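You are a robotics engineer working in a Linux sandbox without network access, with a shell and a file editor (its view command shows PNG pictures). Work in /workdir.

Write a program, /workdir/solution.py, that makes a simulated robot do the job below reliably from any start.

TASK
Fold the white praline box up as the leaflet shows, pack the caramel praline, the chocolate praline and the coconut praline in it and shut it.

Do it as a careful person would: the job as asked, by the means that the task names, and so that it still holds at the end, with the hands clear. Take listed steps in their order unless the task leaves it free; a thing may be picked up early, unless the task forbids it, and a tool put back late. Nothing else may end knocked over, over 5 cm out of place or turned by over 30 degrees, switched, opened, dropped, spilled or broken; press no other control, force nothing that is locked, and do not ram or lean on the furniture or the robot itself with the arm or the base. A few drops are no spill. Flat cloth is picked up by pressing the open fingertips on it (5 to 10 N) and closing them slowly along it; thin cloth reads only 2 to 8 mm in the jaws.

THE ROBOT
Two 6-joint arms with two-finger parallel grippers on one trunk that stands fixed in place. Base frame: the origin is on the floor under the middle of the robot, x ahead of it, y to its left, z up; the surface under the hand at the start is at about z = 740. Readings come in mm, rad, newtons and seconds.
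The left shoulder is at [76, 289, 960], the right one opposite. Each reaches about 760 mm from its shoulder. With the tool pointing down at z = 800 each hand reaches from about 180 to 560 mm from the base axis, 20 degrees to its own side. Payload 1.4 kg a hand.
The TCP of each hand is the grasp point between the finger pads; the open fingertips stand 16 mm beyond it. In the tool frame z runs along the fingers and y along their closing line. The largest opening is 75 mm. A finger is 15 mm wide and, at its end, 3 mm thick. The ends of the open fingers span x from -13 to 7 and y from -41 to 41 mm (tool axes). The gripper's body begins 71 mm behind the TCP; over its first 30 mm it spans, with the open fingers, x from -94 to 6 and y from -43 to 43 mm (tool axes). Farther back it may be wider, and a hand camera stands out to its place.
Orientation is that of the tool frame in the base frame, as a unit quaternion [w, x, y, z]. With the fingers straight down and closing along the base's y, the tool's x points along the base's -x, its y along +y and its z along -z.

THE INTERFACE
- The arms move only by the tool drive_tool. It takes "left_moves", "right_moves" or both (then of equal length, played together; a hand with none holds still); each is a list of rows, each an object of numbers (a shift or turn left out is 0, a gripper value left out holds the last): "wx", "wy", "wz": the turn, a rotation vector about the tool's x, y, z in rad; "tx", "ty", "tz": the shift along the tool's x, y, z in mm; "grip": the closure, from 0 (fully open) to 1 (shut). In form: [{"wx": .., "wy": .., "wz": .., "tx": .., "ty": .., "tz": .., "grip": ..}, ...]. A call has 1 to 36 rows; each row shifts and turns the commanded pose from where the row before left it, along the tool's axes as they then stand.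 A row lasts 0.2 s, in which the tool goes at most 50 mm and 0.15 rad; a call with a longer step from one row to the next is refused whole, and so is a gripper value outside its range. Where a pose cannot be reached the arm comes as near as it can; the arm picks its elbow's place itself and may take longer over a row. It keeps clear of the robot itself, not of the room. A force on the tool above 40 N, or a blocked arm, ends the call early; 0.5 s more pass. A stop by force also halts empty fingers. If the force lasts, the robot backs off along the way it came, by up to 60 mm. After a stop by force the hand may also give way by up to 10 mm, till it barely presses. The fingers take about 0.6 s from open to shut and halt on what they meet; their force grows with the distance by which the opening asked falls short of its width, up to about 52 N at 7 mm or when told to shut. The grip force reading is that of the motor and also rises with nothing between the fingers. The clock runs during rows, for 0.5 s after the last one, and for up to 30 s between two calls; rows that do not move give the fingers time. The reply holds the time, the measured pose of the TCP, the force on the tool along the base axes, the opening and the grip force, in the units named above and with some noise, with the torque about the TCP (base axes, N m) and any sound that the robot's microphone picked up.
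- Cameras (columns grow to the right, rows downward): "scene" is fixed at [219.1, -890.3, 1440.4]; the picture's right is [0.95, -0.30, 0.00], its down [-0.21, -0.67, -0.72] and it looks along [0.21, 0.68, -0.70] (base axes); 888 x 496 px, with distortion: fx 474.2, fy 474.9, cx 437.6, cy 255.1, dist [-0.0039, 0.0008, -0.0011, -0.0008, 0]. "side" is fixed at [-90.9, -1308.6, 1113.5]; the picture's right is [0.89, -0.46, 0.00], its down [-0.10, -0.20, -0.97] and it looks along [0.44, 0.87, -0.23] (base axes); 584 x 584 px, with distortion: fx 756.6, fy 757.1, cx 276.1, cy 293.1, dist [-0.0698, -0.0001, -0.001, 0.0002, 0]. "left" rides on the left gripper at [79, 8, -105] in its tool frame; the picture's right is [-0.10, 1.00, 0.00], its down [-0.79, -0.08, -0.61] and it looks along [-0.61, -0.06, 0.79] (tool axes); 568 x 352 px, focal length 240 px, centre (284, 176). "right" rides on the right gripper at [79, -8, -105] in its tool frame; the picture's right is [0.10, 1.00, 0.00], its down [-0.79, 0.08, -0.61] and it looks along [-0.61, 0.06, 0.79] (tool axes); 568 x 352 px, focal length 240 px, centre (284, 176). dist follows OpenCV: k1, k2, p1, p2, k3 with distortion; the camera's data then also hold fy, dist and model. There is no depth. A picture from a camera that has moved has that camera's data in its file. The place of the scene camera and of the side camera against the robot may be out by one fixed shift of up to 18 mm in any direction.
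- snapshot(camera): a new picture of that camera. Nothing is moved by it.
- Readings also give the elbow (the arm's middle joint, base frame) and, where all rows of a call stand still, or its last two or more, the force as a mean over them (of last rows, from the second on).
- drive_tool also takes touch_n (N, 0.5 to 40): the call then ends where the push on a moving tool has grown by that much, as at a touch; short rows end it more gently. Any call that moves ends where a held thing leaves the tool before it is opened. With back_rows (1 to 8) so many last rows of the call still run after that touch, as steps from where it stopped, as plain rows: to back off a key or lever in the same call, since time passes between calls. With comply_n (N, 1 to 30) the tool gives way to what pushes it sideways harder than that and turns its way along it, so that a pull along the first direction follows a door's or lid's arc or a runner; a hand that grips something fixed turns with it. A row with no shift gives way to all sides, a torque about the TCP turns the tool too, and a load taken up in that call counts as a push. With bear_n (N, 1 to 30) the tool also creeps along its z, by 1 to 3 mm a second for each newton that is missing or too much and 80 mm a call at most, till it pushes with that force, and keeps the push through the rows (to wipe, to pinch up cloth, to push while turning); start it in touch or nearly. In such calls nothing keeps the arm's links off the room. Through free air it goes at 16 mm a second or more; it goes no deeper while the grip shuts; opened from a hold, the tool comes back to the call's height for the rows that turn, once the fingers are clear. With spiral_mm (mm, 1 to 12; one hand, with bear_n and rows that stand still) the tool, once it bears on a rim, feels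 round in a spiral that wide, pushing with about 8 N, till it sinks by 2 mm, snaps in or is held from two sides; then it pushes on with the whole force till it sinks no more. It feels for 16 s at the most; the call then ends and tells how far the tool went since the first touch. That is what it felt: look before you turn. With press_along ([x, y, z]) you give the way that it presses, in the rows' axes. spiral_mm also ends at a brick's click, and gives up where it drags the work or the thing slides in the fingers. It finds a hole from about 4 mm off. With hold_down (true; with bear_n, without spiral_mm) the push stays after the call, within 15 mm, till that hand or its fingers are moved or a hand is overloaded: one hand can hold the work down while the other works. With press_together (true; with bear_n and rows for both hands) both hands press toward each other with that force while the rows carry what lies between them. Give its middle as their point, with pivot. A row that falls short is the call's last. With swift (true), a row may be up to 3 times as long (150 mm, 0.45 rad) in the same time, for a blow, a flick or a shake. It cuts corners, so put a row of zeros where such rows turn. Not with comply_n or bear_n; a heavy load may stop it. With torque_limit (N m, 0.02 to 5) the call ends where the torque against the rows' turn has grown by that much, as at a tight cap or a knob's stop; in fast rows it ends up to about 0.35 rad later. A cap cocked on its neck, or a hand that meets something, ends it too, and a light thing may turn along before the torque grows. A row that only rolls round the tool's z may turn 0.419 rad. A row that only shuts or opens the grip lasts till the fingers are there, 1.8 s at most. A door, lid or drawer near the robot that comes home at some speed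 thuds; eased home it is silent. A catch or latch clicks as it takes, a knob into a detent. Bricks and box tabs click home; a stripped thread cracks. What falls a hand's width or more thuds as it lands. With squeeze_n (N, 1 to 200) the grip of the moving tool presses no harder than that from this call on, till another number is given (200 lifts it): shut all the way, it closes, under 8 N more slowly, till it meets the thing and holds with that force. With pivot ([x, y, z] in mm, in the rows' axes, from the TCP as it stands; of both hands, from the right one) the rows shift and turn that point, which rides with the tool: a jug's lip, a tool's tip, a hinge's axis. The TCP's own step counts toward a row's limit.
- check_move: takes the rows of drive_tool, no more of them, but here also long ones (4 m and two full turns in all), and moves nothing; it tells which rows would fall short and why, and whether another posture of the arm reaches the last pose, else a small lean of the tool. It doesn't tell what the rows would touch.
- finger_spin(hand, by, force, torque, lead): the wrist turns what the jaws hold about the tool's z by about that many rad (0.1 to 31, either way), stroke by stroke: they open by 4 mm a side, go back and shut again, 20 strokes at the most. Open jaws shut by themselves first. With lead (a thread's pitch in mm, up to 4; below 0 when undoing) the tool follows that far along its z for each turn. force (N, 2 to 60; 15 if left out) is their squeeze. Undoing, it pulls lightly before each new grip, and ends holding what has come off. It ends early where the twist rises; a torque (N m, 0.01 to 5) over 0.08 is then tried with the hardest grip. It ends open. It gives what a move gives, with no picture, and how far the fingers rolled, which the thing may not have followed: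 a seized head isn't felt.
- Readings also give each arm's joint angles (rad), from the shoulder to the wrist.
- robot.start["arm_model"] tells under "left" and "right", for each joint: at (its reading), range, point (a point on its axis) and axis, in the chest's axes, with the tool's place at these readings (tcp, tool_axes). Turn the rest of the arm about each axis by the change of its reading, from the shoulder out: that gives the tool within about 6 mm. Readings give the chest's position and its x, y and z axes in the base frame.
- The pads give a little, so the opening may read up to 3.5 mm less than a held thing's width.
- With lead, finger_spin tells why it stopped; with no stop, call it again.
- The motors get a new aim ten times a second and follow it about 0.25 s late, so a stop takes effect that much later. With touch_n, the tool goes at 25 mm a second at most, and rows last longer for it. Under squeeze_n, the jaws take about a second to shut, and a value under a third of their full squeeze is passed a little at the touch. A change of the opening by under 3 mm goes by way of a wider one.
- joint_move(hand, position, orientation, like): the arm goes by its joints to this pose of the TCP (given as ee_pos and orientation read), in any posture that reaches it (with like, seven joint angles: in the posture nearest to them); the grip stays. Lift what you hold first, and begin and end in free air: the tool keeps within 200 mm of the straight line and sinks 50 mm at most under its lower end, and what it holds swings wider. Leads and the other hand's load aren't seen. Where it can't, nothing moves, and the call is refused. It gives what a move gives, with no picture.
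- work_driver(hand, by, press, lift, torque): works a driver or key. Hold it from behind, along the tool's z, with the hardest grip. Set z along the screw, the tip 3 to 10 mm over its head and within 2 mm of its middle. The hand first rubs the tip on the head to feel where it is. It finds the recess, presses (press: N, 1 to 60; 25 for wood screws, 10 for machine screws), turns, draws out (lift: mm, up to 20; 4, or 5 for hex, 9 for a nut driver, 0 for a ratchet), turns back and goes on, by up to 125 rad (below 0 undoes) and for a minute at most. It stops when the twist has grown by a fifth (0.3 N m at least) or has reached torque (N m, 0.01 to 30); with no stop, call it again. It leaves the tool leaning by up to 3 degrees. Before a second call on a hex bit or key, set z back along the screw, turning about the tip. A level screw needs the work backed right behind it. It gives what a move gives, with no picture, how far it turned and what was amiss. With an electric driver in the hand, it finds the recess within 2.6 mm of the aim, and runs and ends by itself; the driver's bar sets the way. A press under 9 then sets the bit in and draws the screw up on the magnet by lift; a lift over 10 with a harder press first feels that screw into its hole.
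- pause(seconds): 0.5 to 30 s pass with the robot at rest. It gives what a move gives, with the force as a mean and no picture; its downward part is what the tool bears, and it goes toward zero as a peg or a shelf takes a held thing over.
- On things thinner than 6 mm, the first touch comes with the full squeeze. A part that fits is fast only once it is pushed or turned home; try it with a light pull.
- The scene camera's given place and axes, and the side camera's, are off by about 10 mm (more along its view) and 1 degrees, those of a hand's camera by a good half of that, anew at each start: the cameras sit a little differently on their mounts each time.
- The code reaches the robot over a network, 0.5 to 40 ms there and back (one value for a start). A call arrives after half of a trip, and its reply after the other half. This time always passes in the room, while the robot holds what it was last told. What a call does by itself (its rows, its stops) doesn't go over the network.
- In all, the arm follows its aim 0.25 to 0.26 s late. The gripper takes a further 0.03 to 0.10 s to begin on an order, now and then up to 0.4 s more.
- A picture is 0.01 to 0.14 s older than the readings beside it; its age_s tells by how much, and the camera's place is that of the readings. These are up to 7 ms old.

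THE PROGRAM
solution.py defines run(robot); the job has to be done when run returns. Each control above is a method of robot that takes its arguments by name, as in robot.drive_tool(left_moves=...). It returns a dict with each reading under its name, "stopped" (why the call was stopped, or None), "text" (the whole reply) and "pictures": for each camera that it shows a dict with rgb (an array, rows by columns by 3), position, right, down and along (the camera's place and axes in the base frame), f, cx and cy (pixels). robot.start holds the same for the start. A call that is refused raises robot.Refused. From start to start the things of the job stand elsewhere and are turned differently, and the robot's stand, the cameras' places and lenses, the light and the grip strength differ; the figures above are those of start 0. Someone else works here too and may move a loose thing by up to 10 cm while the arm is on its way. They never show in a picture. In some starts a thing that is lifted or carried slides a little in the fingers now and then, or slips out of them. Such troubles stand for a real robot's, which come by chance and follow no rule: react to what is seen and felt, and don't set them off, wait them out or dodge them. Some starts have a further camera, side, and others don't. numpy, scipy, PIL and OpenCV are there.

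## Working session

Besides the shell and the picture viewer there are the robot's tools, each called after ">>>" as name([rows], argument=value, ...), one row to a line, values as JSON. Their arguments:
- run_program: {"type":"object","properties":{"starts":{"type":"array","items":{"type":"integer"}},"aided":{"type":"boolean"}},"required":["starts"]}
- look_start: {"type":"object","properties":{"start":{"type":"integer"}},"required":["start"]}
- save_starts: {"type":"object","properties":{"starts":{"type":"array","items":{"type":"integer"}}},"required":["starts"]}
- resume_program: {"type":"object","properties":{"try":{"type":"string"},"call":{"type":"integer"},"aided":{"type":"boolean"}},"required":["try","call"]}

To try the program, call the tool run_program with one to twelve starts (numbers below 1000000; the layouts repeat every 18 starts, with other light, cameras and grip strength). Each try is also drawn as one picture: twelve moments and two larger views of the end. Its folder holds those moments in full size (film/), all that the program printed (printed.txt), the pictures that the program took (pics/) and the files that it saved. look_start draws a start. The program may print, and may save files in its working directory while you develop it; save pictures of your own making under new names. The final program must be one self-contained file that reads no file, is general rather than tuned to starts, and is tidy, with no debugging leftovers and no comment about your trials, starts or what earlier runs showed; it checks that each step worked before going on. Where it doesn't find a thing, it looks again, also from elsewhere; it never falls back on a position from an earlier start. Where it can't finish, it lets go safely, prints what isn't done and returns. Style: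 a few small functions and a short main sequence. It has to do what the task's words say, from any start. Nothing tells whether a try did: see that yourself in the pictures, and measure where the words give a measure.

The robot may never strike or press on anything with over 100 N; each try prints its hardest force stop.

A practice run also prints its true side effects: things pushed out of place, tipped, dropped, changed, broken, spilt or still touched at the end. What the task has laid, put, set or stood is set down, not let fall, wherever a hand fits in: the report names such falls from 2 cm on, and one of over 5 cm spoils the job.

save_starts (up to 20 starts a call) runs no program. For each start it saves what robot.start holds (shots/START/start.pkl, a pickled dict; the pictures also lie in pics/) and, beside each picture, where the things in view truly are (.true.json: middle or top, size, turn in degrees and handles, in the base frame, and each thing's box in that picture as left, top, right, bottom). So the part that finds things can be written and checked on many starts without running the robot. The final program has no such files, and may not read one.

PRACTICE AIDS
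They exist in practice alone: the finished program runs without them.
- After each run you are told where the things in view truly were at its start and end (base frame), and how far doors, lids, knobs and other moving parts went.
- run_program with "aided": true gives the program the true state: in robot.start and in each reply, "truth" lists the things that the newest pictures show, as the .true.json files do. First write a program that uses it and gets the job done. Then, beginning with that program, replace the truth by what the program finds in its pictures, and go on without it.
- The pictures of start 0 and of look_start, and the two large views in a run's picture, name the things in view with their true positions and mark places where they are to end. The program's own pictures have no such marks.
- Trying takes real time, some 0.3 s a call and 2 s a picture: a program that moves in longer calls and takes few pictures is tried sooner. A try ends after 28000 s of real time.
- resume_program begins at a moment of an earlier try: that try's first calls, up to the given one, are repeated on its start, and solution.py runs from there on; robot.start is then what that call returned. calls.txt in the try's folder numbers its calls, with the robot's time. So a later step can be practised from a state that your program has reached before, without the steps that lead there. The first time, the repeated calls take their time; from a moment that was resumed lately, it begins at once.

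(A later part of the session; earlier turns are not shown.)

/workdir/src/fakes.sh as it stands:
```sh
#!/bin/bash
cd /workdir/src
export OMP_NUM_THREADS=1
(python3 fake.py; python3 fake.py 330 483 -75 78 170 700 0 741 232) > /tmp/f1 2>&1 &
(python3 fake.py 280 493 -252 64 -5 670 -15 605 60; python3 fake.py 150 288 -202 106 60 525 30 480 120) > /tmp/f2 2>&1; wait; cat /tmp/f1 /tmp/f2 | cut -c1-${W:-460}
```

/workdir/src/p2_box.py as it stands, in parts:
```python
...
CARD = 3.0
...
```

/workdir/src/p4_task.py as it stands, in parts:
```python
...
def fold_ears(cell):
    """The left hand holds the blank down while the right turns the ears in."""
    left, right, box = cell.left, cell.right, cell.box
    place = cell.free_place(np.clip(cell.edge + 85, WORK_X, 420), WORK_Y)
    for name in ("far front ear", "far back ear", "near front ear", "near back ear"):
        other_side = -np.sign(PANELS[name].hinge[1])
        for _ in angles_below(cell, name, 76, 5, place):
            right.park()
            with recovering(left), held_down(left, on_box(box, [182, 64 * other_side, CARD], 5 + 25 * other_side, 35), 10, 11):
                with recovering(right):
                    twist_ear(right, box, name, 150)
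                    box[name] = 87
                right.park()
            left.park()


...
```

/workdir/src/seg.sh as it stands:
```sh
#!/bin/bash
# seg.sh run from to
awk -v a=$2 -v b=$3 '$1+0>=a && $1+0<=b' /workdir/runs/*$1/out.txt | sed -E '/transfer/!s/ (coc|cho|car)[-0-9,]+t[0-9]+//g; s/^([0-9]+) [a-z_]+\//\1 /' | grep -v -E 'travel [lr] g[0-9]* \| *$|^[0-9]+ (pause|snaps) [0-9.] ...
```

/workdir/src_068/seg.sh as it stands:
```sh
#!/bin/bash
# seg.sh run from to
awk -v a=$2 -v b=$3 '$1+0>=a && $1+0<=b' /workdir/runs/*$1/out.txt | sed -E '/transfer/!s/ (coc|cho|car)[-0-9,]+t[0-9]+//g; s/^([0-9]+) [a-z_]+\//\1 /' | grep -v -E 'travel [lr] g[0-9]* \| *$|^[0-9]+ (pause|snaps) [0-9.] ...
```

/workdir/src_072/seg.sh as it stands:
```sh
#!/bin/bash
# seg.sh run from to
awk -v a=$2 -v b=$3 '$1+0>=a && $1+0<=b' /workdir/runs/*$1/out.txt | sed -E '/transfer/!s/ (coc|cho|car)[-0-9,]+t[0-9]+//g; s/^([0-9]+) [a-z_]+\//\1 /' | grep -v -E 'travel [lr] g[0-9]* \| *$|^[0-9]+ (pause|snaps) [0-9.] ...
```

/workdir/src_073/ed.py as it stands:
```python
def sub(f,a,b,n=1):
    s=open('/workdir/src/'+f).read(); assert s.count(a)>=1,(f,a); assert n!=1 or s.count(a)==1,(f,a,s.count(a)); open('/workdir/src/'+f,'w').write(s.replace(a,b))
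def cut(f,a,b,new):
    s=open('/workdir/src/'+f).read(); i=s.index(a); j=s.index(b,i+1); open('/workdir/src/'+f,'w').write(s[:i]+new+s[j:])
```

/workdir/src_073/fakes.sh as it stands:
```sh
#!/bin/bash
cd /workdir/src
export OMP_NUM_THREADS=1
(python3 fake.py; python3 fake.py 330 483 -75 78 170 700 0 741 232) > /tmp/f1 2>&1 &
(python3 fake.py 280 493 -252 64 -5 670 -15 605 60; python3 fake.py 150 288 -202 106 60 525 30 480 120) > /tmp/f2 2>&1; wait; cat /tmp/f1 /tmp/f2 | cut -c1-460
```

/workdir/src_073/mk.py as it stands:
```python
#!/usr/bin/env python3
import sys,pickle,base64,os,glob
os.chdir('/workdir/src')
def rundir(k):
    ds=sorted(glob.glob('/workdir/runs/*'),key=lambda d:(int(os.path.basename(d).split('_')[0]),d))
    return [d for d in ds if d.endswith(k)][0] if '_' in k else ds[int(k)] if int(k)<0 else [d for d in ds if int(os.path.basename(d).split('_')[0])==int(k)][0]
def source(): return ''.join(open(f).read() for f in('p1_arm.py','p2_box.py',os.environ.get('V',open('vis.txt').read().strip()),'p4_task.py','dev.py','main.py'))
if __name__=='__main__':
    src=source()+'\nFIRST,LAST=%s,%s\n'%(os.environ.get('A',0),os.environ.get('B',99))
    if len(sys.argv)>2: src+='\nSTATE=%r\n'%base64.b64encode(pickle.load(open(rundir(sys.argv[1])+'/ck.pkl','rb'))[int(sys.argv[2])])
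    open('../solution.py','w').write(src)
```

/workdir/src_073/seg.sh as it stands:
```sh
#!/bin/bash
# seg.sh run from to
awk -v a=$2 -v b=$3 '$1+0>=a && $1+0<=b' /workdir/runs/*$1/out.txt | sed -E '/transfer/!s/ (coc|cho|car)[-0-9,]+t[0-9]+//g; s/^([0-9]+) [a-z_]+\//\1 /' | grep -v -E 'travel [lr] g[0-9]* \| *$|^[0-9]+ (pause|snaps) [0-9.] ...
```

```bash
cd /workdir/src; export OMP_NUM_THREADS=1; cp p4_task.py /tmp/p4.bak
for v in "182, 64 * other_side, CARD], 5 + 25 * other_side, 47" "188, 72 * other_side, CARD], 5 + 25 * other_side, 45" "188, 72 * other_side, CARD], 15 + 35 * other_side, 45" "188, 72 * other_side, CARD], -5 + 15 * other_side, 45"; do
cp /tmp/p4.bak p4_task.py; python3 - "$v" <<'E'
from ed import *
import sys
sub('p4_task.py',"182, 64 * other_side, CARD], 5 + 25 * other_side, 35",sys.argv[1])
E
B=2 ./mk.py; echo "$v"; (python3 fake.py | cut -c30-700)& (python3 fake.py 330 483 -75 78 170 700 0 741 232 | cut -c30-700); wait; done; cp /tmp/p4.bak p4_task.py
```

```text
182, 64 * other_side, CARD], 5 + 25 * other_side, 47
48 end t=394 cpu 5;clearance [(15, 'twist_earfar front ear', 'r', '102,-28,-103', '-94,47,-87')]
89 end t=453 cpu 7;clearance [(15, 'twist_earfar front ear', 'r', '102,-28,-103', '-94,47,-87')]
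188, 72 * other_side, CARD], 5 + 25 * other_side, 45
48 end t=394 cpu 4;clearance [(21, 'twist_earfar front ear', 'r', '102,-28,-103', '-94,47,-87')]
89 end t=453 cpu 7;clearance [(21, 'twist_earfar front ear', 'r', '102,-28,-103', '-94,47,-87')]
188, 72 * other_side, CARD], 15 + 35 * other_side, 45
48 end t=394 cpu 4;clearance [(36, 'twist_earfar front ear', 'r', '102,-28,-103', '-94,47,-87')]
89 end t=452 cpu 7;clearance [(36, 'twist_earfar front ear', 'r', '102,-28,-103', '-94,47,-87')]
188, 72 * other_side, CARD], -5 + 15 * other_side, 45
48 end t=394 cpu 4;clearance [(8, 'twist_earfar front ear', 'r', '102,-28,-103', '-94,47,-87')]
89 end t=453 cpu 7;clearance [(8, 'twist_earfar front ear', 'r', '102,-28,-103', '-94,47,-87')]
```

```bash
cd /workdir/src; export OMP_NUM_THREADS=1; cp p4_task.py /tmp/p4.bak
for v in "188, 72 * other_side, CARD], 20 + 35 * other_side, 35" "188, 72 * other_side, CARD], 25 + 45 * other_side, 35" "188, 72 * other_side, CARD], 35 + 50 * other_side, 35"; do
cp /tmp/p4.bak p4_task.py; python3 - "$v" <<'E'
from ed import *
import sys
sub('p4_task.py',"182, 64 * other_side, CARD], 5 + 25 * other_side, 35",sys.argv[1])
E
B=2 ./mk.py; echo "$v"; (python3 fake.py | cut -c22-700)& (python3 fake.py 330 483 -75 78 170 700 0 741 232 | cut -c22-700); wait; done; cp /tmp/p4.bak p4_task.py
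```

```text
188, 72 * other_side, CARD], 20 + 35 * other_side, 35
;== ck 248 end t=394 cpu 4;clearance [(18, 'twist_earfar front ear', 'r', '102,28,-103', '-94,16,-87'), (39, 'twist_ear/withdrawfar front ear', 'r', '102,28,-103', '-94,-31,-87'), (36, 'twist_earnear front ear', 'r', '-94,-47,-87', '-94,-47,-87')]
;== ck 289 end t=452 cpu 7;clearance [(18, 'twist_earfar front ear', 'r', '102,28,-103', '-94,16,-87'), (39, 'twist_ear/withdrawfar front ear', 'r', '102,28,-103', '-94,-31,-87'), (36, 'twist_earnear front ear', 'r', '-94,-47,-87', '-94,-47,-87')]
188, 72 * other_side, CARD], 25 + 45 * other_side, 35
;== ck 248 end t=394 cpu 4;clearance [(17, 'twist_earfar front ear', 'r', '102,28,-103', '-94,-31,-87'), (31, 'twist_ear/withdrawfar front ear', 'r', '102,28,-103', '-94,-47,-104'), (38, 'twist_earnear front ear', 'r', '-94,47,-87', '-94,-47,-87')]
;== ck 289 end t=452 cpu 6;clearance [(17, 'twist_earfar front ear', 'r', '102,28,-103', '-94,-31,-87'), (31, 'twist_ear/withdrawfar front ear', 'r', '102,28,-103', '-94,-47,-104'), (38, 'twist_earnear front ear', 'r', '-94,47,-87', '-94,-47,-87')]
188, 72 * other_side, CARD], 35 + 50 * other_side, 35
;== ck 248 end t=394 cpu 4;clearance [(8, 'twist_earfar front ear', 'r', '102,-28,-103', '-94,-47,-87'), (22, 'twist_ear/withdrawfar front ear', 'r', '102,28,-103', '-94,-47,-104'), (36, 'twist_earnear front ear', 'r', '-94,-47,-87', '-94,-47,-87')]
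;== ck 289 end t=452 cpu 7;clearance [(8, 'twist_earfar front ear', 'r', '102,-28,-103', '-94,-47,-87'), (22, 'twist_ear/withdrawfar front ear', 'r', '102,28,-103', '-94,-47,-104'), (36, 'twist_earnear front ear', 'r', '-94,-47,-87', '-94,-47,-87')]
```

```bash
cd /workdir/src; export OMP_NUM_THREADS=1; python3 - <<'E'
from ed import *
sub('p4_task.py',"182, 64 * other_side, CARD], 5 + 25 * other_side, 35","190, 72 * other_side, CARD], 15 + 32 * other_side, 35")
E
./mk.py; W=420 ./fakes.sh; cp -r /workdir/src /workdir/src_077
```

```text
BEND 11 48;BEND 12 48;BEND 10 48;BEND 18 45;BEND 11 7;== ck 618 end t=1019 cpu 11;clearance [(14, 'twist_earfar front ear', 'r', '102,-28,-103', '-94,47,-87'), (44, 'twist_ear/withdrawfar front ear', 'r', '102,28,-103', '-94,-31,-87'), (38, 'twist_earnear front ear', 'r', '-94,47,-87', '-94,-47,-87'), (32, 'press_hom/held_down/approach', 'r', '6,-47,-87', '-94,-47,-87'), (32, 'held_down/approach/travel', 'r', '6,-42,
BEND 11 48;BEND 10 39;BEND 10 48;BEND 17 39;BEND 10 7;== ck 687 end t=1113 cpu 23;clearance [(14, 'twist_earfar front ear', 'r', '102,-28,-103', '-94,47,-87'), (44, 'twist_ear/withdrawfar front ear', 'r', '102,28,-103', '-94,-31,-87'), (38, 'twist_earnear front ear', 'r', '-94,47,-87', '-94,-47,-87'), (32, 'press_hom/held_down/approach', 'r', '6,-47,-87', '-94,-47,-87'), (32, 'held_down/approach/travel', 'r', '6,-42,
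BEND 11 48;BEND 12 48;BEND 10 48;BEND 17 45;BEND 10 7;== ck 633 end t=1033 cpu 14;clearance [(15, 'twist_earfar front ear', 'r', '102,28,-103', '-94,47,-87'), (44, 'twist_ear/withdrawfar front ear', 'r', '102,28,-103', '-94,-31,-87'), (38, 'twist_earnear front ear', 'r', '-94,47,-87', '-94,-47,-87'), (31, 'press_hom/held_down/approach', 'r', '6,-42,-66', '-94,-31,-87'), (32, 'held_down/approach/travel', 'r', '6,-42,-
BEND 10 48;BEND 19 48;BEND 10 48;BEND 17 48;BEND 12 7;== ck 648 end t=1051 cpu 11;clearance [(14, 'twist_earfar front ear', 'r', '102,-28,-103', '-94,47,-87'), (44, 'twist_ear/withdrawfar front ear', 'r', '102,28,-103', '-94,-31,-87'), (38, 'twist_earnear front ear', 'r', '-94,47,-87', '-94,-47,-87'), (32, 'press_hom/held_down/approach', 'r', '6,-47,-87', '-94,-47,-87'), (32, 'held_down/approach/travel', 'r', '6,-42,
```

>>> run_program(starts=[0,3,4,6], aided=true)

```text
start 0: the program ran to its end; ended at 1220 s after 710 calls; force stops 4, the hardest at 40 N; side effects: none; picture: runs/077_start0/film.png
truly, at the start (base frame, mm): white praline box middle [493.0, -252.0, 741.0], turned 154.0 degrees; caramel praline middle [463.0, 53.0, 758.0], turned -160.0 degrees; white praline box inside top [493.0, -253.0, 743.0], turned 154.0 degrees; chocolate praline middle [436.0, 128.0, 758.0], turned -120.0 degrees; coconut praline middle [408.0, 203.0, 758.0], turned -80.0 degrees; praline board middle [436.0, 128.0, 745.0], turned 20.0 degrees; white praline box right front ear middle [440.0, -84.0, 741.0], turned to -0.0 degrees (shut 90.0, open 0.0); white praline box right side middle [384.0, -199.0, 741.0], turned to 0.0 degrees (shut 90.0, open 0.0); white praline box right back ear middle [329.0, -313.0, 741.0], turned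 to 0.0 degrees (shut 90.0, open 0.0); white praline box inner wall middle [573.0, -87.0, 741.0], turned to 0.0 degrees (shut 90.0, open 0.0); white praline box wall top middle [561.0, -112.0, 741.0], turned to -0.0 degrees (shut 90.0, open 0.0); white praline box front wall middle [549.0, -138.0, 741.0], turned to -0.0 degrees (shut 90.0, open 0.0); white praline box back wall middle [438.0, -366.0, 741.0], turned to -0.0 degrees (shut 90.0, open 0.0); white praline box right lid wing middle [283.0, -430.0, 741.0], turned to 0.0 degrees (shut 90.0, open 0.0); white praline box lid middle [385.0, -475.0, 741.0], turned to 0.0 degrees (shut 90.0, open 0.0); white praline box left side middle [603.0, -305.0, 741.0], turned to 0.0 degrees (shut 90.0, open 0.0)
truly, at the end (base frame, mm): white praline box middle [395.0, -124.0, 741.0], turned 180.0 degrees; caramel praline middle [362.0, -155.0, 751.0], turned 175.0 degrees; white praline box inside top [395.0, -125.0, 743.0], turned 180.0 degrees; chocolate praline middle [427.0, -86.0, 751.0], turned -142.0 degrees; coconut praline middle [359.0, -82.0, 751.0], turned -86.0 degrees; white praline box right back ear middle [326.0, -222.0, 767.0], turned to 89.6 degrees (shut 90.0, open 0.0); white praline box back wall middle [395.0, -226.0, 767.0], turned to 87.6 degrees (shut 90.0, open 0.0); praline board middle [436.0, 128.0, 745.0], turned 20.0 degrees; white praline box left back ear middle [463.0, -223.0, 767.0], turned to 89.6 degrees (shut 90.0, open 0.0); white praline box lid middle [395.0, -131.0, 788.0], turned to 94.4 degrees (shut 90.0, open 0.0); white praline box right lid wing middle [303.0, -128.0, 768.0], turned to 89.9 degrees (shut 90.0, open 0.0); white praline box right side middle [298.0, -123.0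, 767.0], turned to 89.6 degrees (shut 90.0, open 0.0); white praline box wall top middle [396.0, -25.0, 792.0], turned to 81.5 degrees (shut 90.0, open 0.0); white praline box right front ear middle [328.0, -25.0, 767.0], turned to 89.6 degrees (shut 90.0, open 0.0); white praline box front wall middle [396.0, -22.0, 767.0], turned to 89.5 degrees (shut 90.0, open 0.0); white praline box left lid wing middle [488.0, -129.0, 768.0], turned to 87.9 degrees (shut 90.0, open 0.0)
truly, parts that move: white praline box right front ear turns from 90 (shut) to 0 (open) degrees: -0 at the start, -2.1 to 149.1 on the way, 89.6 at the end; white praline box right side turns from 90 (shut) to 0 (open) degrees: 0 at the start, 0 to 135.8 on the way, 89.6 at the end; white praline box right back ear turns from 90 (shut) to 0 (open) degrees: 0 at the start, -2 to 149.6 on the way, 89.6 at the end; white praline box inner wall turns from 90 (shut) to 0 (open) degrees: 0 at the start, -0.1 to 133.1 on the way, 97.8 at the end; white praline box wall top turns from 90 (shut) to 0 (open) degrees: -0 at the start, -3.8 to 82.8 on the way, 81.5 at the end; white praline box front wall turns from 90 (shut) to 0 (open) degrees: -0 at the start, -1.3 to 90.6 on the way, 89.5 at the end; white praline box back wall turns from 90 (shut) to 0 (open) degrees: -0 at the start, -3.5 to 90.5 on the way, 87.6 at the end; white praline box right lid wing turns from 90 (shut) to 0 (open) degrees: 0 at the start, -0.1 to 151.8 on the way, 89.9 at the end

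start 3: the program ran to its end; ended at 608 s after 402 calls; force stops 1, the hardest at 40 N; side effects: none; picture: runs/077_start3/film.png
truly, at the start (base frame, mm): white praline box middle [288.0, -202.0, 741.0], turned -164.0 degrees; caramel praline middle [338.0, 266.0, 758.0], turned 6.0 degrees; white praline box inside top [289.0, -203.0, 743.0], turned -164.0 degrees; chocolate praline middle [346.0, 187.0, 758.0], turned 46.0 degrees; coconut praline middle [355.0, 107.0, 758.0], turned 86.0 degrees; white praline box front wall middle [253.0, -80.0, 741.0], turned to -0.0 degrees (shut 90.0, open 0.0); white praline box left front ear middle [369.0, -45.0, 741.0], turned to -0.0 degrees (shut 90.0, open 0.0); white praline box wall top middle [245.0, -53.0, 741.0], turned to -0.0 degrees (shut 90.0, open 0.0); white praline box inner wall middle [237.0, -26.0, 741.0], turned to 0.0 degrees (shut 90.0, open 0.0); white praline box left side middle [405.0, -167.0, 741.0], turned to 0.0 degrees (shut 90.0, open 0.0); praline board middle [346.0, 187.0, 745.0], turned -174.0 degrees; white praline box right side middle [172.0, -236.0, 741.0], turned to 0.0 degrees (shut 90.0, open 0.0); white praline box back wall middle [324.0, -323.0, 741.0], turned to -0.0 degrees (shut 90.0, open 0.0); white praline box left back ear middle [440.0, -289.0, 741.0], turned to 0.0 degrees (shut 90.0, open 0.0); white praline box right back ear middle [207.0, -357.0, 741.0], turned to 0.0 degrees (shut 90.0, open 0.0); praline box leaflet middle [649.0, -212.0, 873.0], turned -77.0 degrees
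truly, at the end (base frame, mm): white praline box middle [386.0, -125.0, 741.0], turned -180.0 degrees; caramel praline middle [338.0, 266.0, 758.0], turned 6.0 degrees; white praline box inside top [386.0, -127.0, 743.0], turned -180.0 degrees; chocolate praline middle [346.0, 187.0, 758.0], turned 46.0 degrees; coconut praline middle [355.0, 107.0, 758.0], turned 86.0 degrees; white praline box right back ear middle [311.0, -225.0, 772.0], turned to 87.0 degrees (shut 90.0, open 0.0); white praline box left back ear middle [460.0, -225.0, 771.0], turned to 85.0 degrees (shut 90.0, open 0.0); white praline box back wall middle [386.0, -252.0, 742.0], turned to 0.1 degrees (shut 90.0, open 0.0); white praline box right side middle [284.0, -126.0, 766.0], turned to 77.5 degrees (shut 90.0, open 0.0); white praline box left side middle [487.0, -125.0, 766.0], turned to 79.7 degrees (shut 90.0, open 0.0); white praline box right front ear middle [312.0, -26.0, 772.0], turned to 86.5 degrees (shut 90.0, open 0.0); white praline box left front ear middle [457.0, -25.0, 771.0], turned to 86.8 degrees (shut 90.0, open 0.0); white praline box front wall middle [385.0, 1.0, 747.0], turned to 13.3 degrees (shut 90.0, open 0.0); white praline box inner wall middle [385.0, 31.0, 779.0], turned to 77.2 degrees (shut 90.0, open 0.0); white praline box wall top middle [385.0, 28.0, 754.0], turned to 1.3 degrees (shut 90.0, open 0.0); white praline box lid middle [387.0, -373.0, 742.0], turned to -0.1 degrees (shut 90.0, open 0.0)
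truly, parts that move: white praline box front wall turns from 90 (shut) to 0 (open) degrees: -0 at the start, -0.8 to 31.4 on the way, 13.3 at the end; white praline box left front ear turns from 90 (shut) to 0 (open) degrees: -0 at the start, -5.7 to 148.8 on the way, 86.8 at the end; white praline box wall top turns from 90 (shut) to 0 (open) degrees: -0 at the start, -0.7 to 8.1 on the way, 1.3 at the end; white praline box inner wall turns from 90 (shut) to 0 (open) degrees: 0 at the start, 0 to 134.3 on the way, 77.2 at the end; white praline box left side turns from 90 (shut) to 0 (open) degrees: 0 at the start, 0 to 138.3 on the way, 79.7 at the end; white praline box right side turns from 90 (shut) to 0 (open) degrees: 0 at the start, 0 to 135.1 on the way, 77.5 at the end; white praline box back wall turns from 90 (shut) to 0 (open) degrees: -0 at the start, -0.7 to 0.2 on the way, 0.1 at the end; white praline box left back ear turns from 90 (shut) to 0 (open) degrees: 0 at the start, -5.9 to 146.5 on the way, 85 at the end

start 4: the program ran to its end; ended at 756 s after 459 calls; force stops 0; side effects: none; picture: runs/077_start4/film.png
truly, at the start (base frame, mm): white praline box middle [483.0, -75.0, 741.0], turned 168.0 degrees; caramel praline middle [741.0, 232.0, 758.0], turned -86.0 degrees; white praline box inside top [483.0, -76.0, 743.0], turned 168.0 degrees; chocolate praline middle [662.0, 227.0, 758.0], turned -46.0 degrees; coconut praline middle [582.0, 222.0, 758.0], turned -6.0 degrees; white praline box right side middle [364.0, -49.0, 741.0], turned to 0.0 degrees (shut 90.0, open 0.0); white praline box right back ear middle [338.0, -172.0, 741.0], turned to 0.0 degrees (shut 90.0, open 0.0); white praline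 box right front ear middle [391.0, 76.0, 741.0], turned to -0.0 degrees (shut 90.0, open 0.0); white praline box inner wall middle [522.0, 104.0, 741.0], turned to 0.0 degrees (shut 90.0, open 0.0); white praline box wall top middle [516.0, 77.0, 741.0], turned to -0.0 degrees (shut 90.0, open 0.0); white praline box back wall middle [456.0, -198.0, 741.0], turned to -0.0 degrees (shut 90.0, open 0.0); white praline box front wall middle [510.0, 49.0, 741.0], turned to -0.0 degrees (shut 90.0, open 0.0); white praline box right lid wing middle [321.0, -297.0, 741.0], turned to 0.0 degrees (shut 90.0, open 0.0); white praline box lid middle [431.0, -317.0, 741.0], turned to -0.0 degrees (shut 90.0, open 0.0); praline board middle [662.0, 227.0, 745.0], turned 94.0 degrees; white praline box left side middle [602.0, -100.0, 741.0], turned to 0.0 degrees (shut 90.0, open 0.0)
truly, at the end (base frame, mm): white praline box middle [405.0, -116.0, 741.0], turned 180.0 degrees; caramel praline middle [741.0, 232.0, 758.0], turned -86.0 degrees; white praline box inside top [405.0, -117.0, 743.0], turned 180.0 degrees; chocolate praline middle [662.0, 227.0, 758.0], turned -46.0 degrees; coconut praline middle [582.0, 222.0, 758.0], turned -6.0 degrees; white praline box left back ear middle [474.0, -217.0, 767.0], turned to 84.6 degrees (shut 90.0, open 0.0); white praline box left side middle [502.0, -116.0, 767.0], turned to 88.5 degrees (shut 90.0, open 0.0); white praline box back wall middle [404.0, -242.0, 741.0], turned to 0.0 degrees (shut 90.0, open 0.0); white praline box right back ear middle [335.0, -215.0, 767.0], turned to 86.6 degrees (shut 90.0, open 0.0); white praline box wall top middle [405.0, -17.0, 793.0], turned to 72.9 degrees (shut 90.0, open 0.0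); white praline box left front ear middle [473.0, -17.0, 767.0], turned to 89.6 degrees (shut 90.0, open 0.0); white praline box right side middle [307.0, -116.0, 767.0], turned to 88.5 degrees (shut 90.0, open 0.0); white praline box inner wall middle [405.0, -21.0, 769.0], turned to 105.9 degrees (shut 90.0, open 0.0); white praline box front wall middle [405.0, -14.0, 767.0], turned to 89.7 degrees (shut 90.0, open 0.0); white praline box right front ear middle [337.0, -17.0, 767.0], turned to 89.6 degrees (shut 90.0, open 0.0); white praline box lid middle [404.0, -364.0, 741.0], turned to -0.0 degrees (shut 90.0, open 0.0)
truly, parts that move: white praline box right side turns from 90 (shut) to 0 (open) degrees: 0 at the start, 0 to 134.1 on the way, 88.5 at the end; white praline box right back ear turns from 90 (shut) to 0 (open) degrees: 0 at the start, 0 to 149.9 on the way, 86.6 at the end; white praline box right front ear turns from 90 (shut) to 0 (open) degrees: -0 at the start, -0.7 to 149.8 on the way, 89.6 at the end; white praline box inner wall turns from 90 (shut) to 0 (open) degrees: 0 at the start, -0.1 to 134.1 on the way, 105.9 at the end; white praline box wall top turns from 90 (shut) to 0 (open) degrees: -0 at the start, -3.3 to 80.4 on the way, 72.9 at the end; white praline box back wall turns from 90 (shut) to 0 (open) degrees: -0 at the start, -2.9 to 1.1 on the way, 0 at the end; white praline box front wall turns from 90 (shut) to 0 (open) degrees: -0 at the start, -4.1 to 92 on the way, 89.7 at the end; white praline box right lid wing turns from 90 (shut) to 0 (open) degrees: 0 at the start, 0 to 0.5 on the way, 0.4 at the end

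start 6: the program ran to its end; ended at 1164 s after 696 calls; force stops 1, the hardest at 40 N; side effects: none; picture: runs/077_start6/film.png
truly, at the start (base frame, mm): white praline box middle [424.0, -199.0, 741.0], turned 153.0 degrees; caramel praline middle [424.0, 173.0, 758.0], turned -51.0 degrees; white praline box inside top [423.0, -200.0, 743.0], turned 153.0 degrees; chocolate praline middle [362.0, 123.0, 758.0], turned -11.0 degrees; coconut praline middle [300.0, 72.0, 758.0], turned 29.0 degrees; praline board middle [362.0, 123.0, 745.0], turned 129.0 degrees; white praline box right side middle [316.0, -143.0, 741.0], turned to 0.0 degrees (shut 90.0, open 0.0); white praline box right back ear middle [258.0, -255.0, 741.0], turned to 0.0 degrees (shut 90.0, open 0.0); white praline box right front ear middle [375.0, -30.0, 741.0], turned to -0.0 degrees (shut 90.0, open 0.0); white praline box back wall middle [365.0, -311.0, 741.0], turned to -0.0 degrees (shut 90.0, open 0.0); white praline box front wall middle [482.0, -86.0, 741.0], turned to -0.0 degrees (shut 90.0, open 0.0); white praline box wall top middle [495.0, -61.0, 741.0], turned to -0.0 degrees (shut 90.0, open 0.0); white praline box right lid wing middle [209.0, -371.0, 741.0], turned to 0.0 degrees (shut 90.0, open 0.0); white praline box inner wall middle [508.0, -36.0, 741.0], turned to 0.0 degrees (shut 90.0, open 0.0); white praline box left side middle [532.0, -255.0, 741.0], turned to 0.0 degrees (shut 90.0, open 0.0); white praline box lid middle [310.0, -419.0, 741.0], turned to -0.0 degrees (shut 90.0, open 0.0)
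truly, at the end (base frame, mm): white praline box middle [410.0, -125.0, 741.0], turned 179.0 degrees; caramel praline middle [374.0, -159.0, 751.0], turned -101.0 degrees; white praline box inside top [410.0, -126.0, 743.0], turned 179.0 degrees; chocolate praline middle [444.0, -91.0, 751.0], turned -56.0 degrees; coconut praline middle [376.0, -83.0, 751.0], turned 38.0 degrees; white praline box right back ear middle [339.0, -222.0, 767.0], turned to 89.5 degrees (shut 90.0, open 0.0); white praline box back wall middle [408.0, -227.0, 767.0], turned to 87.6 degrees (shut 90.0, open 0.0); praline board middle [362.0, 121.0, 745.0], turned 129.0 degrees; white praline box left back ear middle [477.0, -225.0, 767.0], turned to 89.5 degrees (shut 90.0, open 0.0); white praline box lid middle [410.0, -132.0, 788.0], turned to 94.4 degrees (shut 90.0, open 0.0); white praline box right lid wing middle [319.0, -127.0, 768.0], turned to 92.3 degrees (shut 90.0, open 0.0); white praline box right side middle [314.0, -123.0, 767.0], turned to 89.6 degrees (shut 90.0, open 0.0); red napkin middle [651.0, 259.0, 753.0], its own corners [[719.0, 243.0, 741.0], [726.0, 324.0, 751.0], [550.0, 239.0, 741.0], [658.0, 160.0, 742.0]], 35% lying open; white praline box left lid wing middle [503.0, -131.0, 768.0], turned to 88.3 degrees (shut 90.0, open 0.0); white praline box left side middle [507.0, -127.0, 767.0], turned to 89.6 degrees (shut 90.0, open 0.0); white praline box wall top middle [412.0, -26.0, 792.0], turned to 82.6 degrees (shut 90.0, open 0.0)
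truly, parts that move: white praline box right side turns from 90 (shut) to 0 (open) degrees: 0 at the start, 0 to 136.8 on the way, 89.6 at the end; white praline box right back ear turns from 90 (shut) to 0 (open) degrees: 0 at the start, -3.5 to 150.2 on the way, 89.5 at the end; white praline box right front ear turns from 90 (shut) to 0 (open) degrees: -0 at the start, -3.4 to 148.9 on the way, 89.6 at the end; white praline box back wall turns from 90 (shut) to 0 (open) degrees: -0 at the start, -2.8 to 90.5 on the way, 87.6 at the end; white praline box front wall turns from 90 (shut) to 0 (open) degrees: -0 at the start, -0.8 to 91.5 on the way, 89.5 at the end; white praline box wall top turns from 90 (shut) to 0 (open) degrees: -0 at the start, -1.8 to 83.8 on the way, 82.6 at the end; white praline box right lid wing turns from 90 (shut) to 0 (open) degrees: 0 at the start, 0 to 156.6 on the way, 92.3 at the end; white praline box inner wall turns from 90 (shut) to 0 (open) degrees: 0 at the start, 0 to 126.8 on the way, 96.6 at the end
```

```bash
cd /workdir/src; ./o.py 4
```

```text
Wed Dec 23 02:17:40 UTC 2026
077_start0 [31 stage 0 t=25] 34:NS0 <the right arm: row 11: the force on the tool passed its limit at 40 N > 43:NS2 <the right arm: row 12: the force on the tool passed its limit at 40 N > 51:NS11(0) <PRINT RESCUE False -3,0,0> 63:NS18 <the right arm: row 15: the force on the tool passed its limit at 40 N > 72:NS18 84:NS31 >395,-225 87:NS32 99:NS42 [122 calibrated t=162] 125:FS0 137:FS0(5) 149:FS27 B48 162:FS80 [162 far side t=244] >400,-225 165:NS41 B45 178:NS76 [178 stage 1 t=270] >400,-225 181:FF-1 202:FF88 205:FB-1 226:FB89 229:NF-2 250:NF88 253:('near back ear',) NONE 256:('near back ear',) NONE 259:('near back ear',) NONE 262:('near back ear',)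 NONE 265:NB-1 286:NB89 [286 stage 2 t=443] 289:IW2 <the right arm: row 12: the force on the tool passed its limit at 40 N > 298:IW5(1) 310:IW9 322:IW22 <the flap's edge is not held> 333:IW38 336:IW38 B48 349:IW77 >400,-185 [349 inner wall creased t=556] 352 364 371:FW4(0) 383:FW16 [393 rolled t=643] 418:FW88 [418 stage 3 t=681] >400,-130 421:sh0.77 433:sh0.75 436:FG0 448:FG7 460:FG28 B48 473:FG81 484:FG91 [484 far wing t=812] >400,-130 487:NW2 499:NW10 511:NW29 B45 524:NW77 535:NW87 546:NW90 [546 near wing t=946] >400,-130 549:TF2 561:TF12 573:TF31 B7 586:TF53 [586 stage 4 t=1025] 591:sh0.69 <594 PRAL car 458,52,757 coc 404,201,757 cho 431,126,757> <597 PRAL car 464,56,757> <609 PRAL car 353,-156,757> 612:sh0.61 <615 PRAL coc 405,201,757 cho 433,126,757> <618 PRAL cho 434,128,757> <630 PRAL cho 418,-87,757> 633:sh0.64 <636 PRAL coc 406,202,757> <639 PRAL coc 407,202,757> <651 PRAL car 352,-154,757 coc 351,-84,757 cho 415,-88,757> [651 stage 5 t=1106] 655:BW1 LID0 661:TF49(53) [670 lid lifted t=1142] 677:BW27 LID1 680:BW26 LID1 [694 tucked t=1187] 707:BW89 LID92 [707 stage 6 t=1210] [710 end t=1220]
077_start3 [31 stage 0 t=24] 34:FS0 46:FS19 <the right arm: row 16: the force on the tool passed its limit at 40 N > 55:FS20 67:FS36 >370,-200 70:FS36 82:FS45 [105 calibrated t=141] 108:FS44 B48 121:FS80 [121 far side t=165] >395,-200 124 136 139:NS2 151:NS21 163:NS38 B45 176:NS79 [176 stage 1 t=258] >395,-200 179:FF-1 <the left arm: out of reach> 189:FF-1 210:FF88 213:FB-1 234:FB86 237:NF-0 258:NF88 261:NB-1 282:NB88 [282 stage 2 t=430] 285:IW5(0) 297:IW18 309:IW32 B48 322:IW77 >395,-130 [322 inner wall creased t=503] 325 337 344:FW1 356:FW15 <the left arm: out of reach> 369:FW14 <the left arm: out of reach> 382:FW15 <the left arm: out of reach> 395:FW14 <the left arm: out of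 reach> <EXC Failed: the inner wall's tabs do not click home ['fold_front:1113']> [402 end t=608]
077_start4 [31 stage 0 t=24] 34:NS2 46:NS20 58:NS31 >395,-200 61:NS31 73:NS45 [96 calibrated t=129] 99:FS0 111:FS1(6) 123:FS29 126:FS30 B48 139:FS80 [139 far side t=214] >430,-200 142 154 157:NS43 B42 170:NS78 [170 stage 1 t=256] >405,-200 173:FF-1 194:FF81 197 209 212:FB-0 233:FB88 236:NF-0 257:NF89 260:NB-0 281:NB89 [281 stage 2 t=436] 284:IW2 296:IW6 308:IW20 320:IW38(34) B48 333:IW80 sh0.56 >400,-130 [333 inner wall creased t=542] 336:sh0.72 348:sh0.71 355:FW3 sh0.77 367:FW16 <the left arm: out of reach> 380:FW16 sh0.79 <the left arm: out of reach> 393:FW15 sh0.79 [404 rolled t=658] <the right arm: row 10: the arm was blocked> 422:FW42(52) sh0.79 [436 rolled t=718] <EXC Failed: the inner wall's tabs do not click home ['fold_front:1113']> [459 end t=756]
077_start6 [31 stage 0 t=24] 34:NS0 46:NS22 <the right arm: row 16: the force on the tool passed its limit at 40 N > 55:NS25 >400,-220 58:NS25 70:NS47 [93 calibrated t=116] 96:FS0 108:FS14 120:FS32 B48 133:FS82 sh0.72 [133 far side t=199] >405,-220 136:NS46 139:NS46 B45 152:NS79 [152 stage 1 t=229] >400,-220 155:FF-1 176:FF87 179:FB-1 200:FB89 203:NF-1 224:NF88 227 239 242:NB-1 263:NB89 [263 stage 2 t=404] 266:IW3 278:IW8 290:IW22 302:IW34 B48 315:IW72 >400,-185 [315 inner wall creased t=504] 318 330 337:FW3 349:FW15 [370 rolled t=587] 391:FW86(90) [391 stage 3 t=619] >400,-130 394:sh0.72 406:sh0.73 409:FG0 421:FG11 434:FG22 446:FG38 B48 459:FG81 470:FG94 [470 far wing t=771] >400,-130 473:NW0 485:NW7 497:NW27 B45 510:NW77 521:NW85 532:NW93 [532 near wing t=904] >400,-130 535:TF5(0) 547:TF19 559:TF38 B7 572:TF54 [572 stage 4 t=975] 577:sh0.73 <580 PRAL car 428,162,757 cho 367,112,757> <583 PRAL car 430,165,757 cho 368,116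,757> <595 PRAL car 367,-165,757> 598:sh0.70 <601 PRAL car 367,-159,757 coc 305,63,757 cho 367,112,757> <604 PRAL coc 306,66,757 cho 367,113,757> <616 PRAL cho 438,-98,757> 619:sh0.68 <622 PRAL car 366,-159,757 coc 302,64,757> <625 PRAL coc 304,63,757> <637 PRAL car 367,-161,757 coc 371,-89,757 cho 436,-98,757> [637 stage 5 t=1055] 641:BW0 LID0 647:TF53 [656 lid lifted t=1090] 663:BW26 LID0 666:BW26 LID0 [680 tucked t=1133] 693:BW86 LID96 [693 stage 6 t=1155] [696 end t=1164]
```

View /workdir/runs/077_start0/film.png

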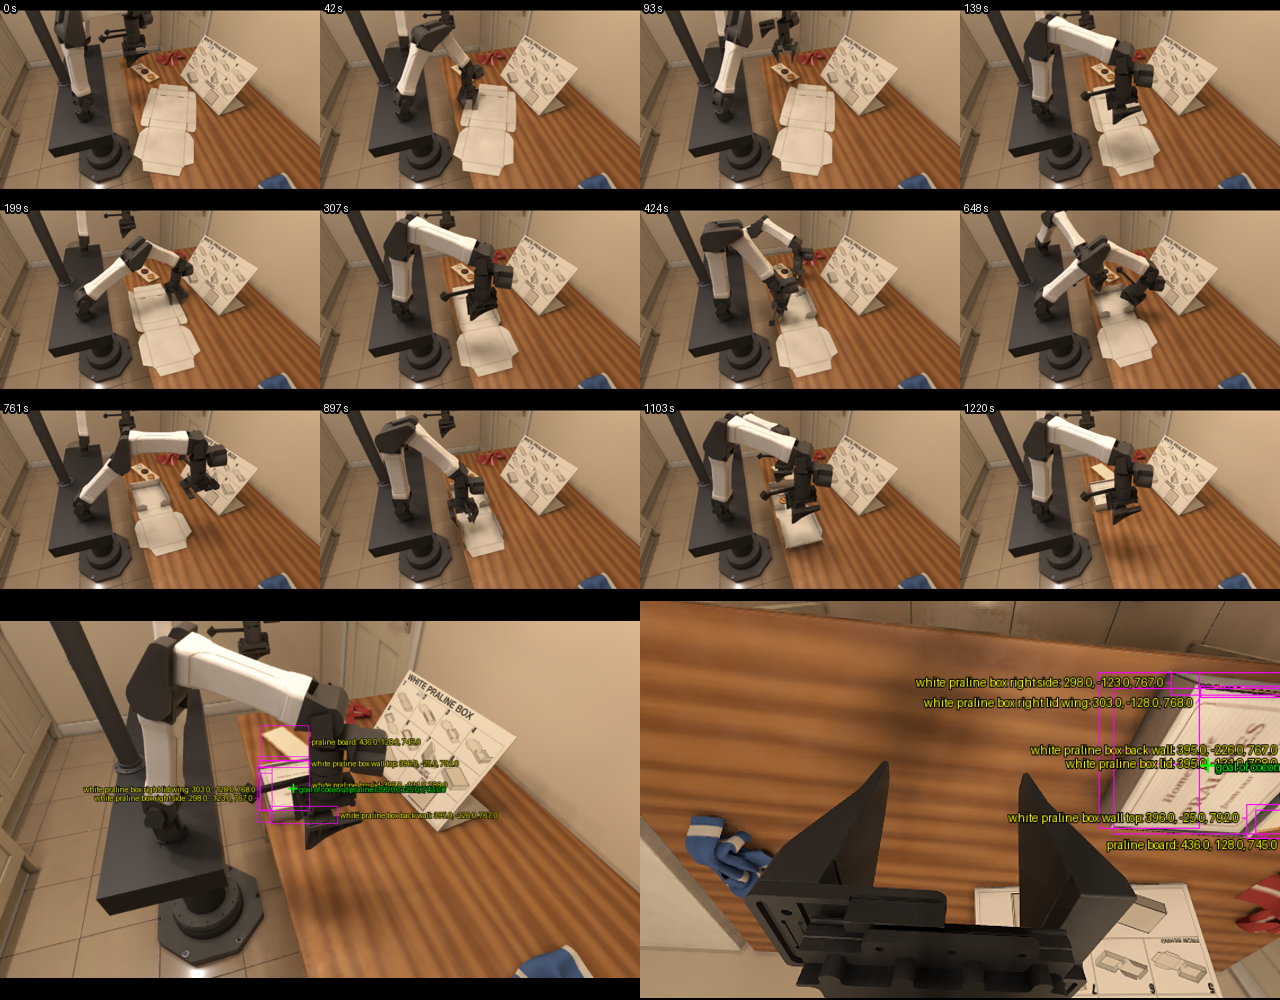

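```bash
cd /workdir/src; ./seg.sh 077_start3 179 189 | cut -c1-330; ./seg.sh 077_start3 356 370 | cut -c1-330; echo; ./seg.sh 077_start4 366 460 | cut -c1-300
```

```text
179 LOOK FF-1(-1) at 15,-1,0 sh0.95 1s
182 approach l e 1,5,-3 F -1,0,3 g10 | 
183 held_down l e 5,0,0 F 1,3,15 g10 | 374,-198 NS77 FW0 left hand out of reach, approached as far as the arm can: row 5 (row 5: the arm would meet the robot's body; short by 4.0 mm and 0.017 rad)
184 let_go l e 0,-2,0 F 1,3,14 g24 | 374,-199
185 withdraw l e 19,6,-29 F 0,0,-4 g24 | 373,-197
189 LOOK FF-1(-1) at 16,-3,-1 sh0.92 1s
356 LOOK FW15(14) at 19,0,0 sh0.90 1s
357 travel l g75 | FW13
358 approach l e 2,1,15 F 1,-2,3 g75 | NF86 left hand out of reach, approached as far as the arm can: row 3 (row 3: the arm would meet the robot's body; short by 20.0 mm and 0.0 rad)
359 let_go l e 0,1,-1 F 2,-1,2 g75 | 
360 withdraw l e 1,2,-1 F 1,0,-3 g75 | 
361 lift_off r e 2,3,4 F -2,5,8 g30 | 
362 withdraw r e 4,-1,5 F -1,-7,-1 g30 | 
365 approach r e -2,3,-1 F 0,0,4 g30 | 
366 held_down r e -2,4,3 F -6,1,24 g30 | 
369 LOOK FW14(13) at 21,0,0 sh0.93 1s
370 travel l g75 | 384,-128

367 LOOK FW16(14) at -1,-4,-2 sh0.80 1s
369 approach l e 1,2,5 F 1,-1,4 g74 |  left hand out of reach, approached as far as the arm can: row 3 (row 3: the arm would meet the robot's body; short by 7.0 mm and 0.0 rad)
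370 let_go l e 0,0,0 F 1,0,5 g74 | 
371 withdraw l e 1,-1,-2 F -2,0,-6 g74 | 
372 lift_off r e 2,1,4 F 0,2,5 g30 | 
373 withdraw r e 2,1,1 F -1,0,-3 g30 | 
376 approach r e 2,2,-2 F -1,1,2 g30 | 
377 held_down r e 0,4,1 F -3,2,23 g30 | 
380 LOOK FW16(14) at 2,-3,-1 sh0.79 1s
382 approach l e 2,3,8 F 1,-1,5 g74 |  left hand out of reach, approached as far as the arm can: row 3 (row 3: the arm would meet the robot's body; short by 11.0 mm and 0.0 rad)
383 let_go l e 0,0,-1 F 1,0,0 g74 | 
384 withdraw l e 0,-1,-3 F 0,0,-4 g74 | 
385 lift_off r e 0,2,4 F -2,1,8 g30 | 
386 withdraw r e -2,0,-1 F 1,0,-4 g30 | 
389 approach r e -3,1,-1 F 0,4,4 g30 | 
390 held_down r e 2,2,2 F -3,6,20 g30 | 403,-126
393 LOOK FW15(14) at 2,-4,-1 sh0.79 1s
395 approach l e 1,1,-4 F 1,-2,4 g74 | 
396 raise_fro l e 1,1,0 F 6,7,10 g74 | 
397 raise_fro l e 5,-2,-3 F 8,2,3 g74 | FS77 NF86 FF86 FW77
398 raise_fro l e 4,-2,-3 F 7,3,1 g75 | FW78
399 raise_fro l e 1,-2,-1 F 5,0,2 g74 | NF88 FF88 FW84
400 roll_down l e -5,0,7 F 9,5,5 g41 | NS76 NF97 FF98 FW92 WT3 IW76
401 roll_down l e -17,-1,28 F 5,6,18 g38 | NS80 FS80 FF97 WT5 IW93
402 roll_down l e -8,-1,27 F -2,4,21 g21 | NS82 FS82 NF91 FF90 FW90 IW109
403 roll_down l e -5,-2,27 F 1,6,22 g16 | NF90 WT4 IW113
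404 shut l e -4,-2,27 F 5,7,22 g12/25 | NS84 FS84 WT6 IW120
405 lift_off r e 2,1,3 F -2,3,6 g30 | IW122
406 withdraw r e 1,3,1 F 0,1,-4 g30 | IW123
407 travel r g30 | IW124
408 travel r g30 | NS85 FS85
409 approach r e -3,-1,-1 F -1,5,2 g0 | 404,-126 IW125
410 held_down r e 3,6,16 F 0,0,2 g0 | WT7 IW127 stopped in row 10 (right hand): the arm was blocked; the commanded pose is now the measured one
411 let_go l e 1,2,0 F 1,2,-1 g62 | 406,-116 NS82 FS82 NF88 FF87 FW75 WT3 IW103
412 withdraw l e 1,2,-5 F 0,0,-3 g62 | 
413 lift_off r e -2,-2,-3 F 0,0,4 g0 | 
414 withdraw r e 0,0,-14 F 0,-3,-3 g0 | 404,-120 h92 NS77 FS79 NF86 FF82 FW61 WT2 IW91
415 travel l g62 | FW60
416 travel r g0 | FF80 FW52 WT1 IW78
417 approach r e -1,2,-2 F -1,-2,3 g30 | 
418 held_down r e 1,2,2 F -4,0,23 g30 | IW77
420 travel l e -6,5,2 F 6,6,-4 g75 | 
422 LOOK FW42(52) at 2,-4,-2 sh0.79 1s
424 approach l e 3,3,-3 F 0,1,3 g75 | 
425 raise_fro l e -1,-1,-1 F 4,3,3 g75 | FW55 WT2 IW88
426 raise_fro l e -2,-4,4 F 7,3,3 g75 | 404,-119 FS76 NF94 FF94 FW91 WT1 IW75
427 roll_down l e -3,-3,6 F 9,5,2 g41 | FS77 NF92 FF93 WT2 IW81
428 roll_down l e -14,-3,13 F 2,2,10 g38 | NS82 FS82 NF91 FF91 WT11 IW110
429 roll_down l e -17,-6,14 F 0,-1,1 g34 | 406,-122 h91 NS84 FS84 NF90 FF90 FW90 WT10 IW117 stopped in row 9 (left hand): the held thing left the tool; the commanded pose is now the measured one
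430 press_aga r e 0,3,1 F -5,-2,23 g30 | 
431 roll_down l e -16,-8,8 F 0,0,0 g31 | 407,-124 NS85 FS85 WT16 IW120 stopped in row 12 (left hand): the held thing left the tool; the commanded pose is now the measured one
432 press_aga r e 0,3,1 F -6,-1,23 g30 | WT15 IW122
433 roll_down l e -17,-9,8 F -1,-1,0 g31 | 409,-125 stopped in row 4 (left hand): the held thing left the tool; the commanded pose is now the measured one
434 press_aga r e 0,3,2 F -5,0,22 g30 | WT13 IW124
435 roll_down l e -7,-8,-2 F -5,-2,3 g13 | NS87 FS87 WT47 IW123
436 shut l e -6,-8,-3 F -7,-4,4 g9/26 | NS88 FS88 FW91 WT55 IW122
437 lift_off r e 1,2,4 F -2,5,9 g30 | FW90 WT56
438 withdraw r e 5,0,0 F 0,-1,-3 g30 | t2 WT59 IW121 BW-2 LID-1
439 travel r g30 | IW120
440 travel r g30 | 409,-124
441 approach r e -2,1,0 F 2,0,2 g0 | 
442 held_down r e 3,5,-3 F -2,-6,29 g0 | WT60
443 press_hom l e -3,-6,-3 F 1,-2,0 g13 | 407,-122 t3 WT66 IW108 BW-3
444 shut l e -2,-6,-2 F -2,-3,0 g9/9 | 407,-121 t2 WT68 IW112
445 press_hom l e -2,-5,-2 F -1,-1,-2 g14 | t3 WT70 IW107
446 shut l e -1,-5,-2 F 0,-2,0 g10/10 | 406,-120 h90 t2 IW108 BW-2
447 press_hom l e 0,-3,-3 F 0,-1,-3 g14 | 
448 shut l e 0,-2,-3 F -2,-1,0 g9/22 | 405,-120 IW110
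449 press_hom l e 1,-2,-3 F -4,-3,-1 g13 | IW109
450 shut l e 1,-1,-3 F -2,-1,0 g9/23 | 405,-118 t1 WT71
451 press_hom l e 2,0,-3 F -1,-1,-2 g12 | t3 WT74 IW105 BW-3
452 shut l e 1,0,-3 F 0,-2,0 g9/9 | t2 WT72 IW108 BW-2
453 press_hom l e 6,4,-6 F -1,-1,1 g63 | 404,-118 t3 WT74 IW105
454 pause 5 | 404,-116 t8 NS89 FS89 FW89 WT80 IW99 BW-3
455 lift_off r e 11,2,7 F -1,6,2 g0 | t0 NS88 FS88 FW90 WT74 IW105 BW0
456 withdraw r e 5,3,-1 F 0,-1,-2 g0 | 405,-118 WT73 IW106
457 travel r g0 | LID0
458 withdraw l e 4,2,-6 F 1,2,-3 g63 | 
```

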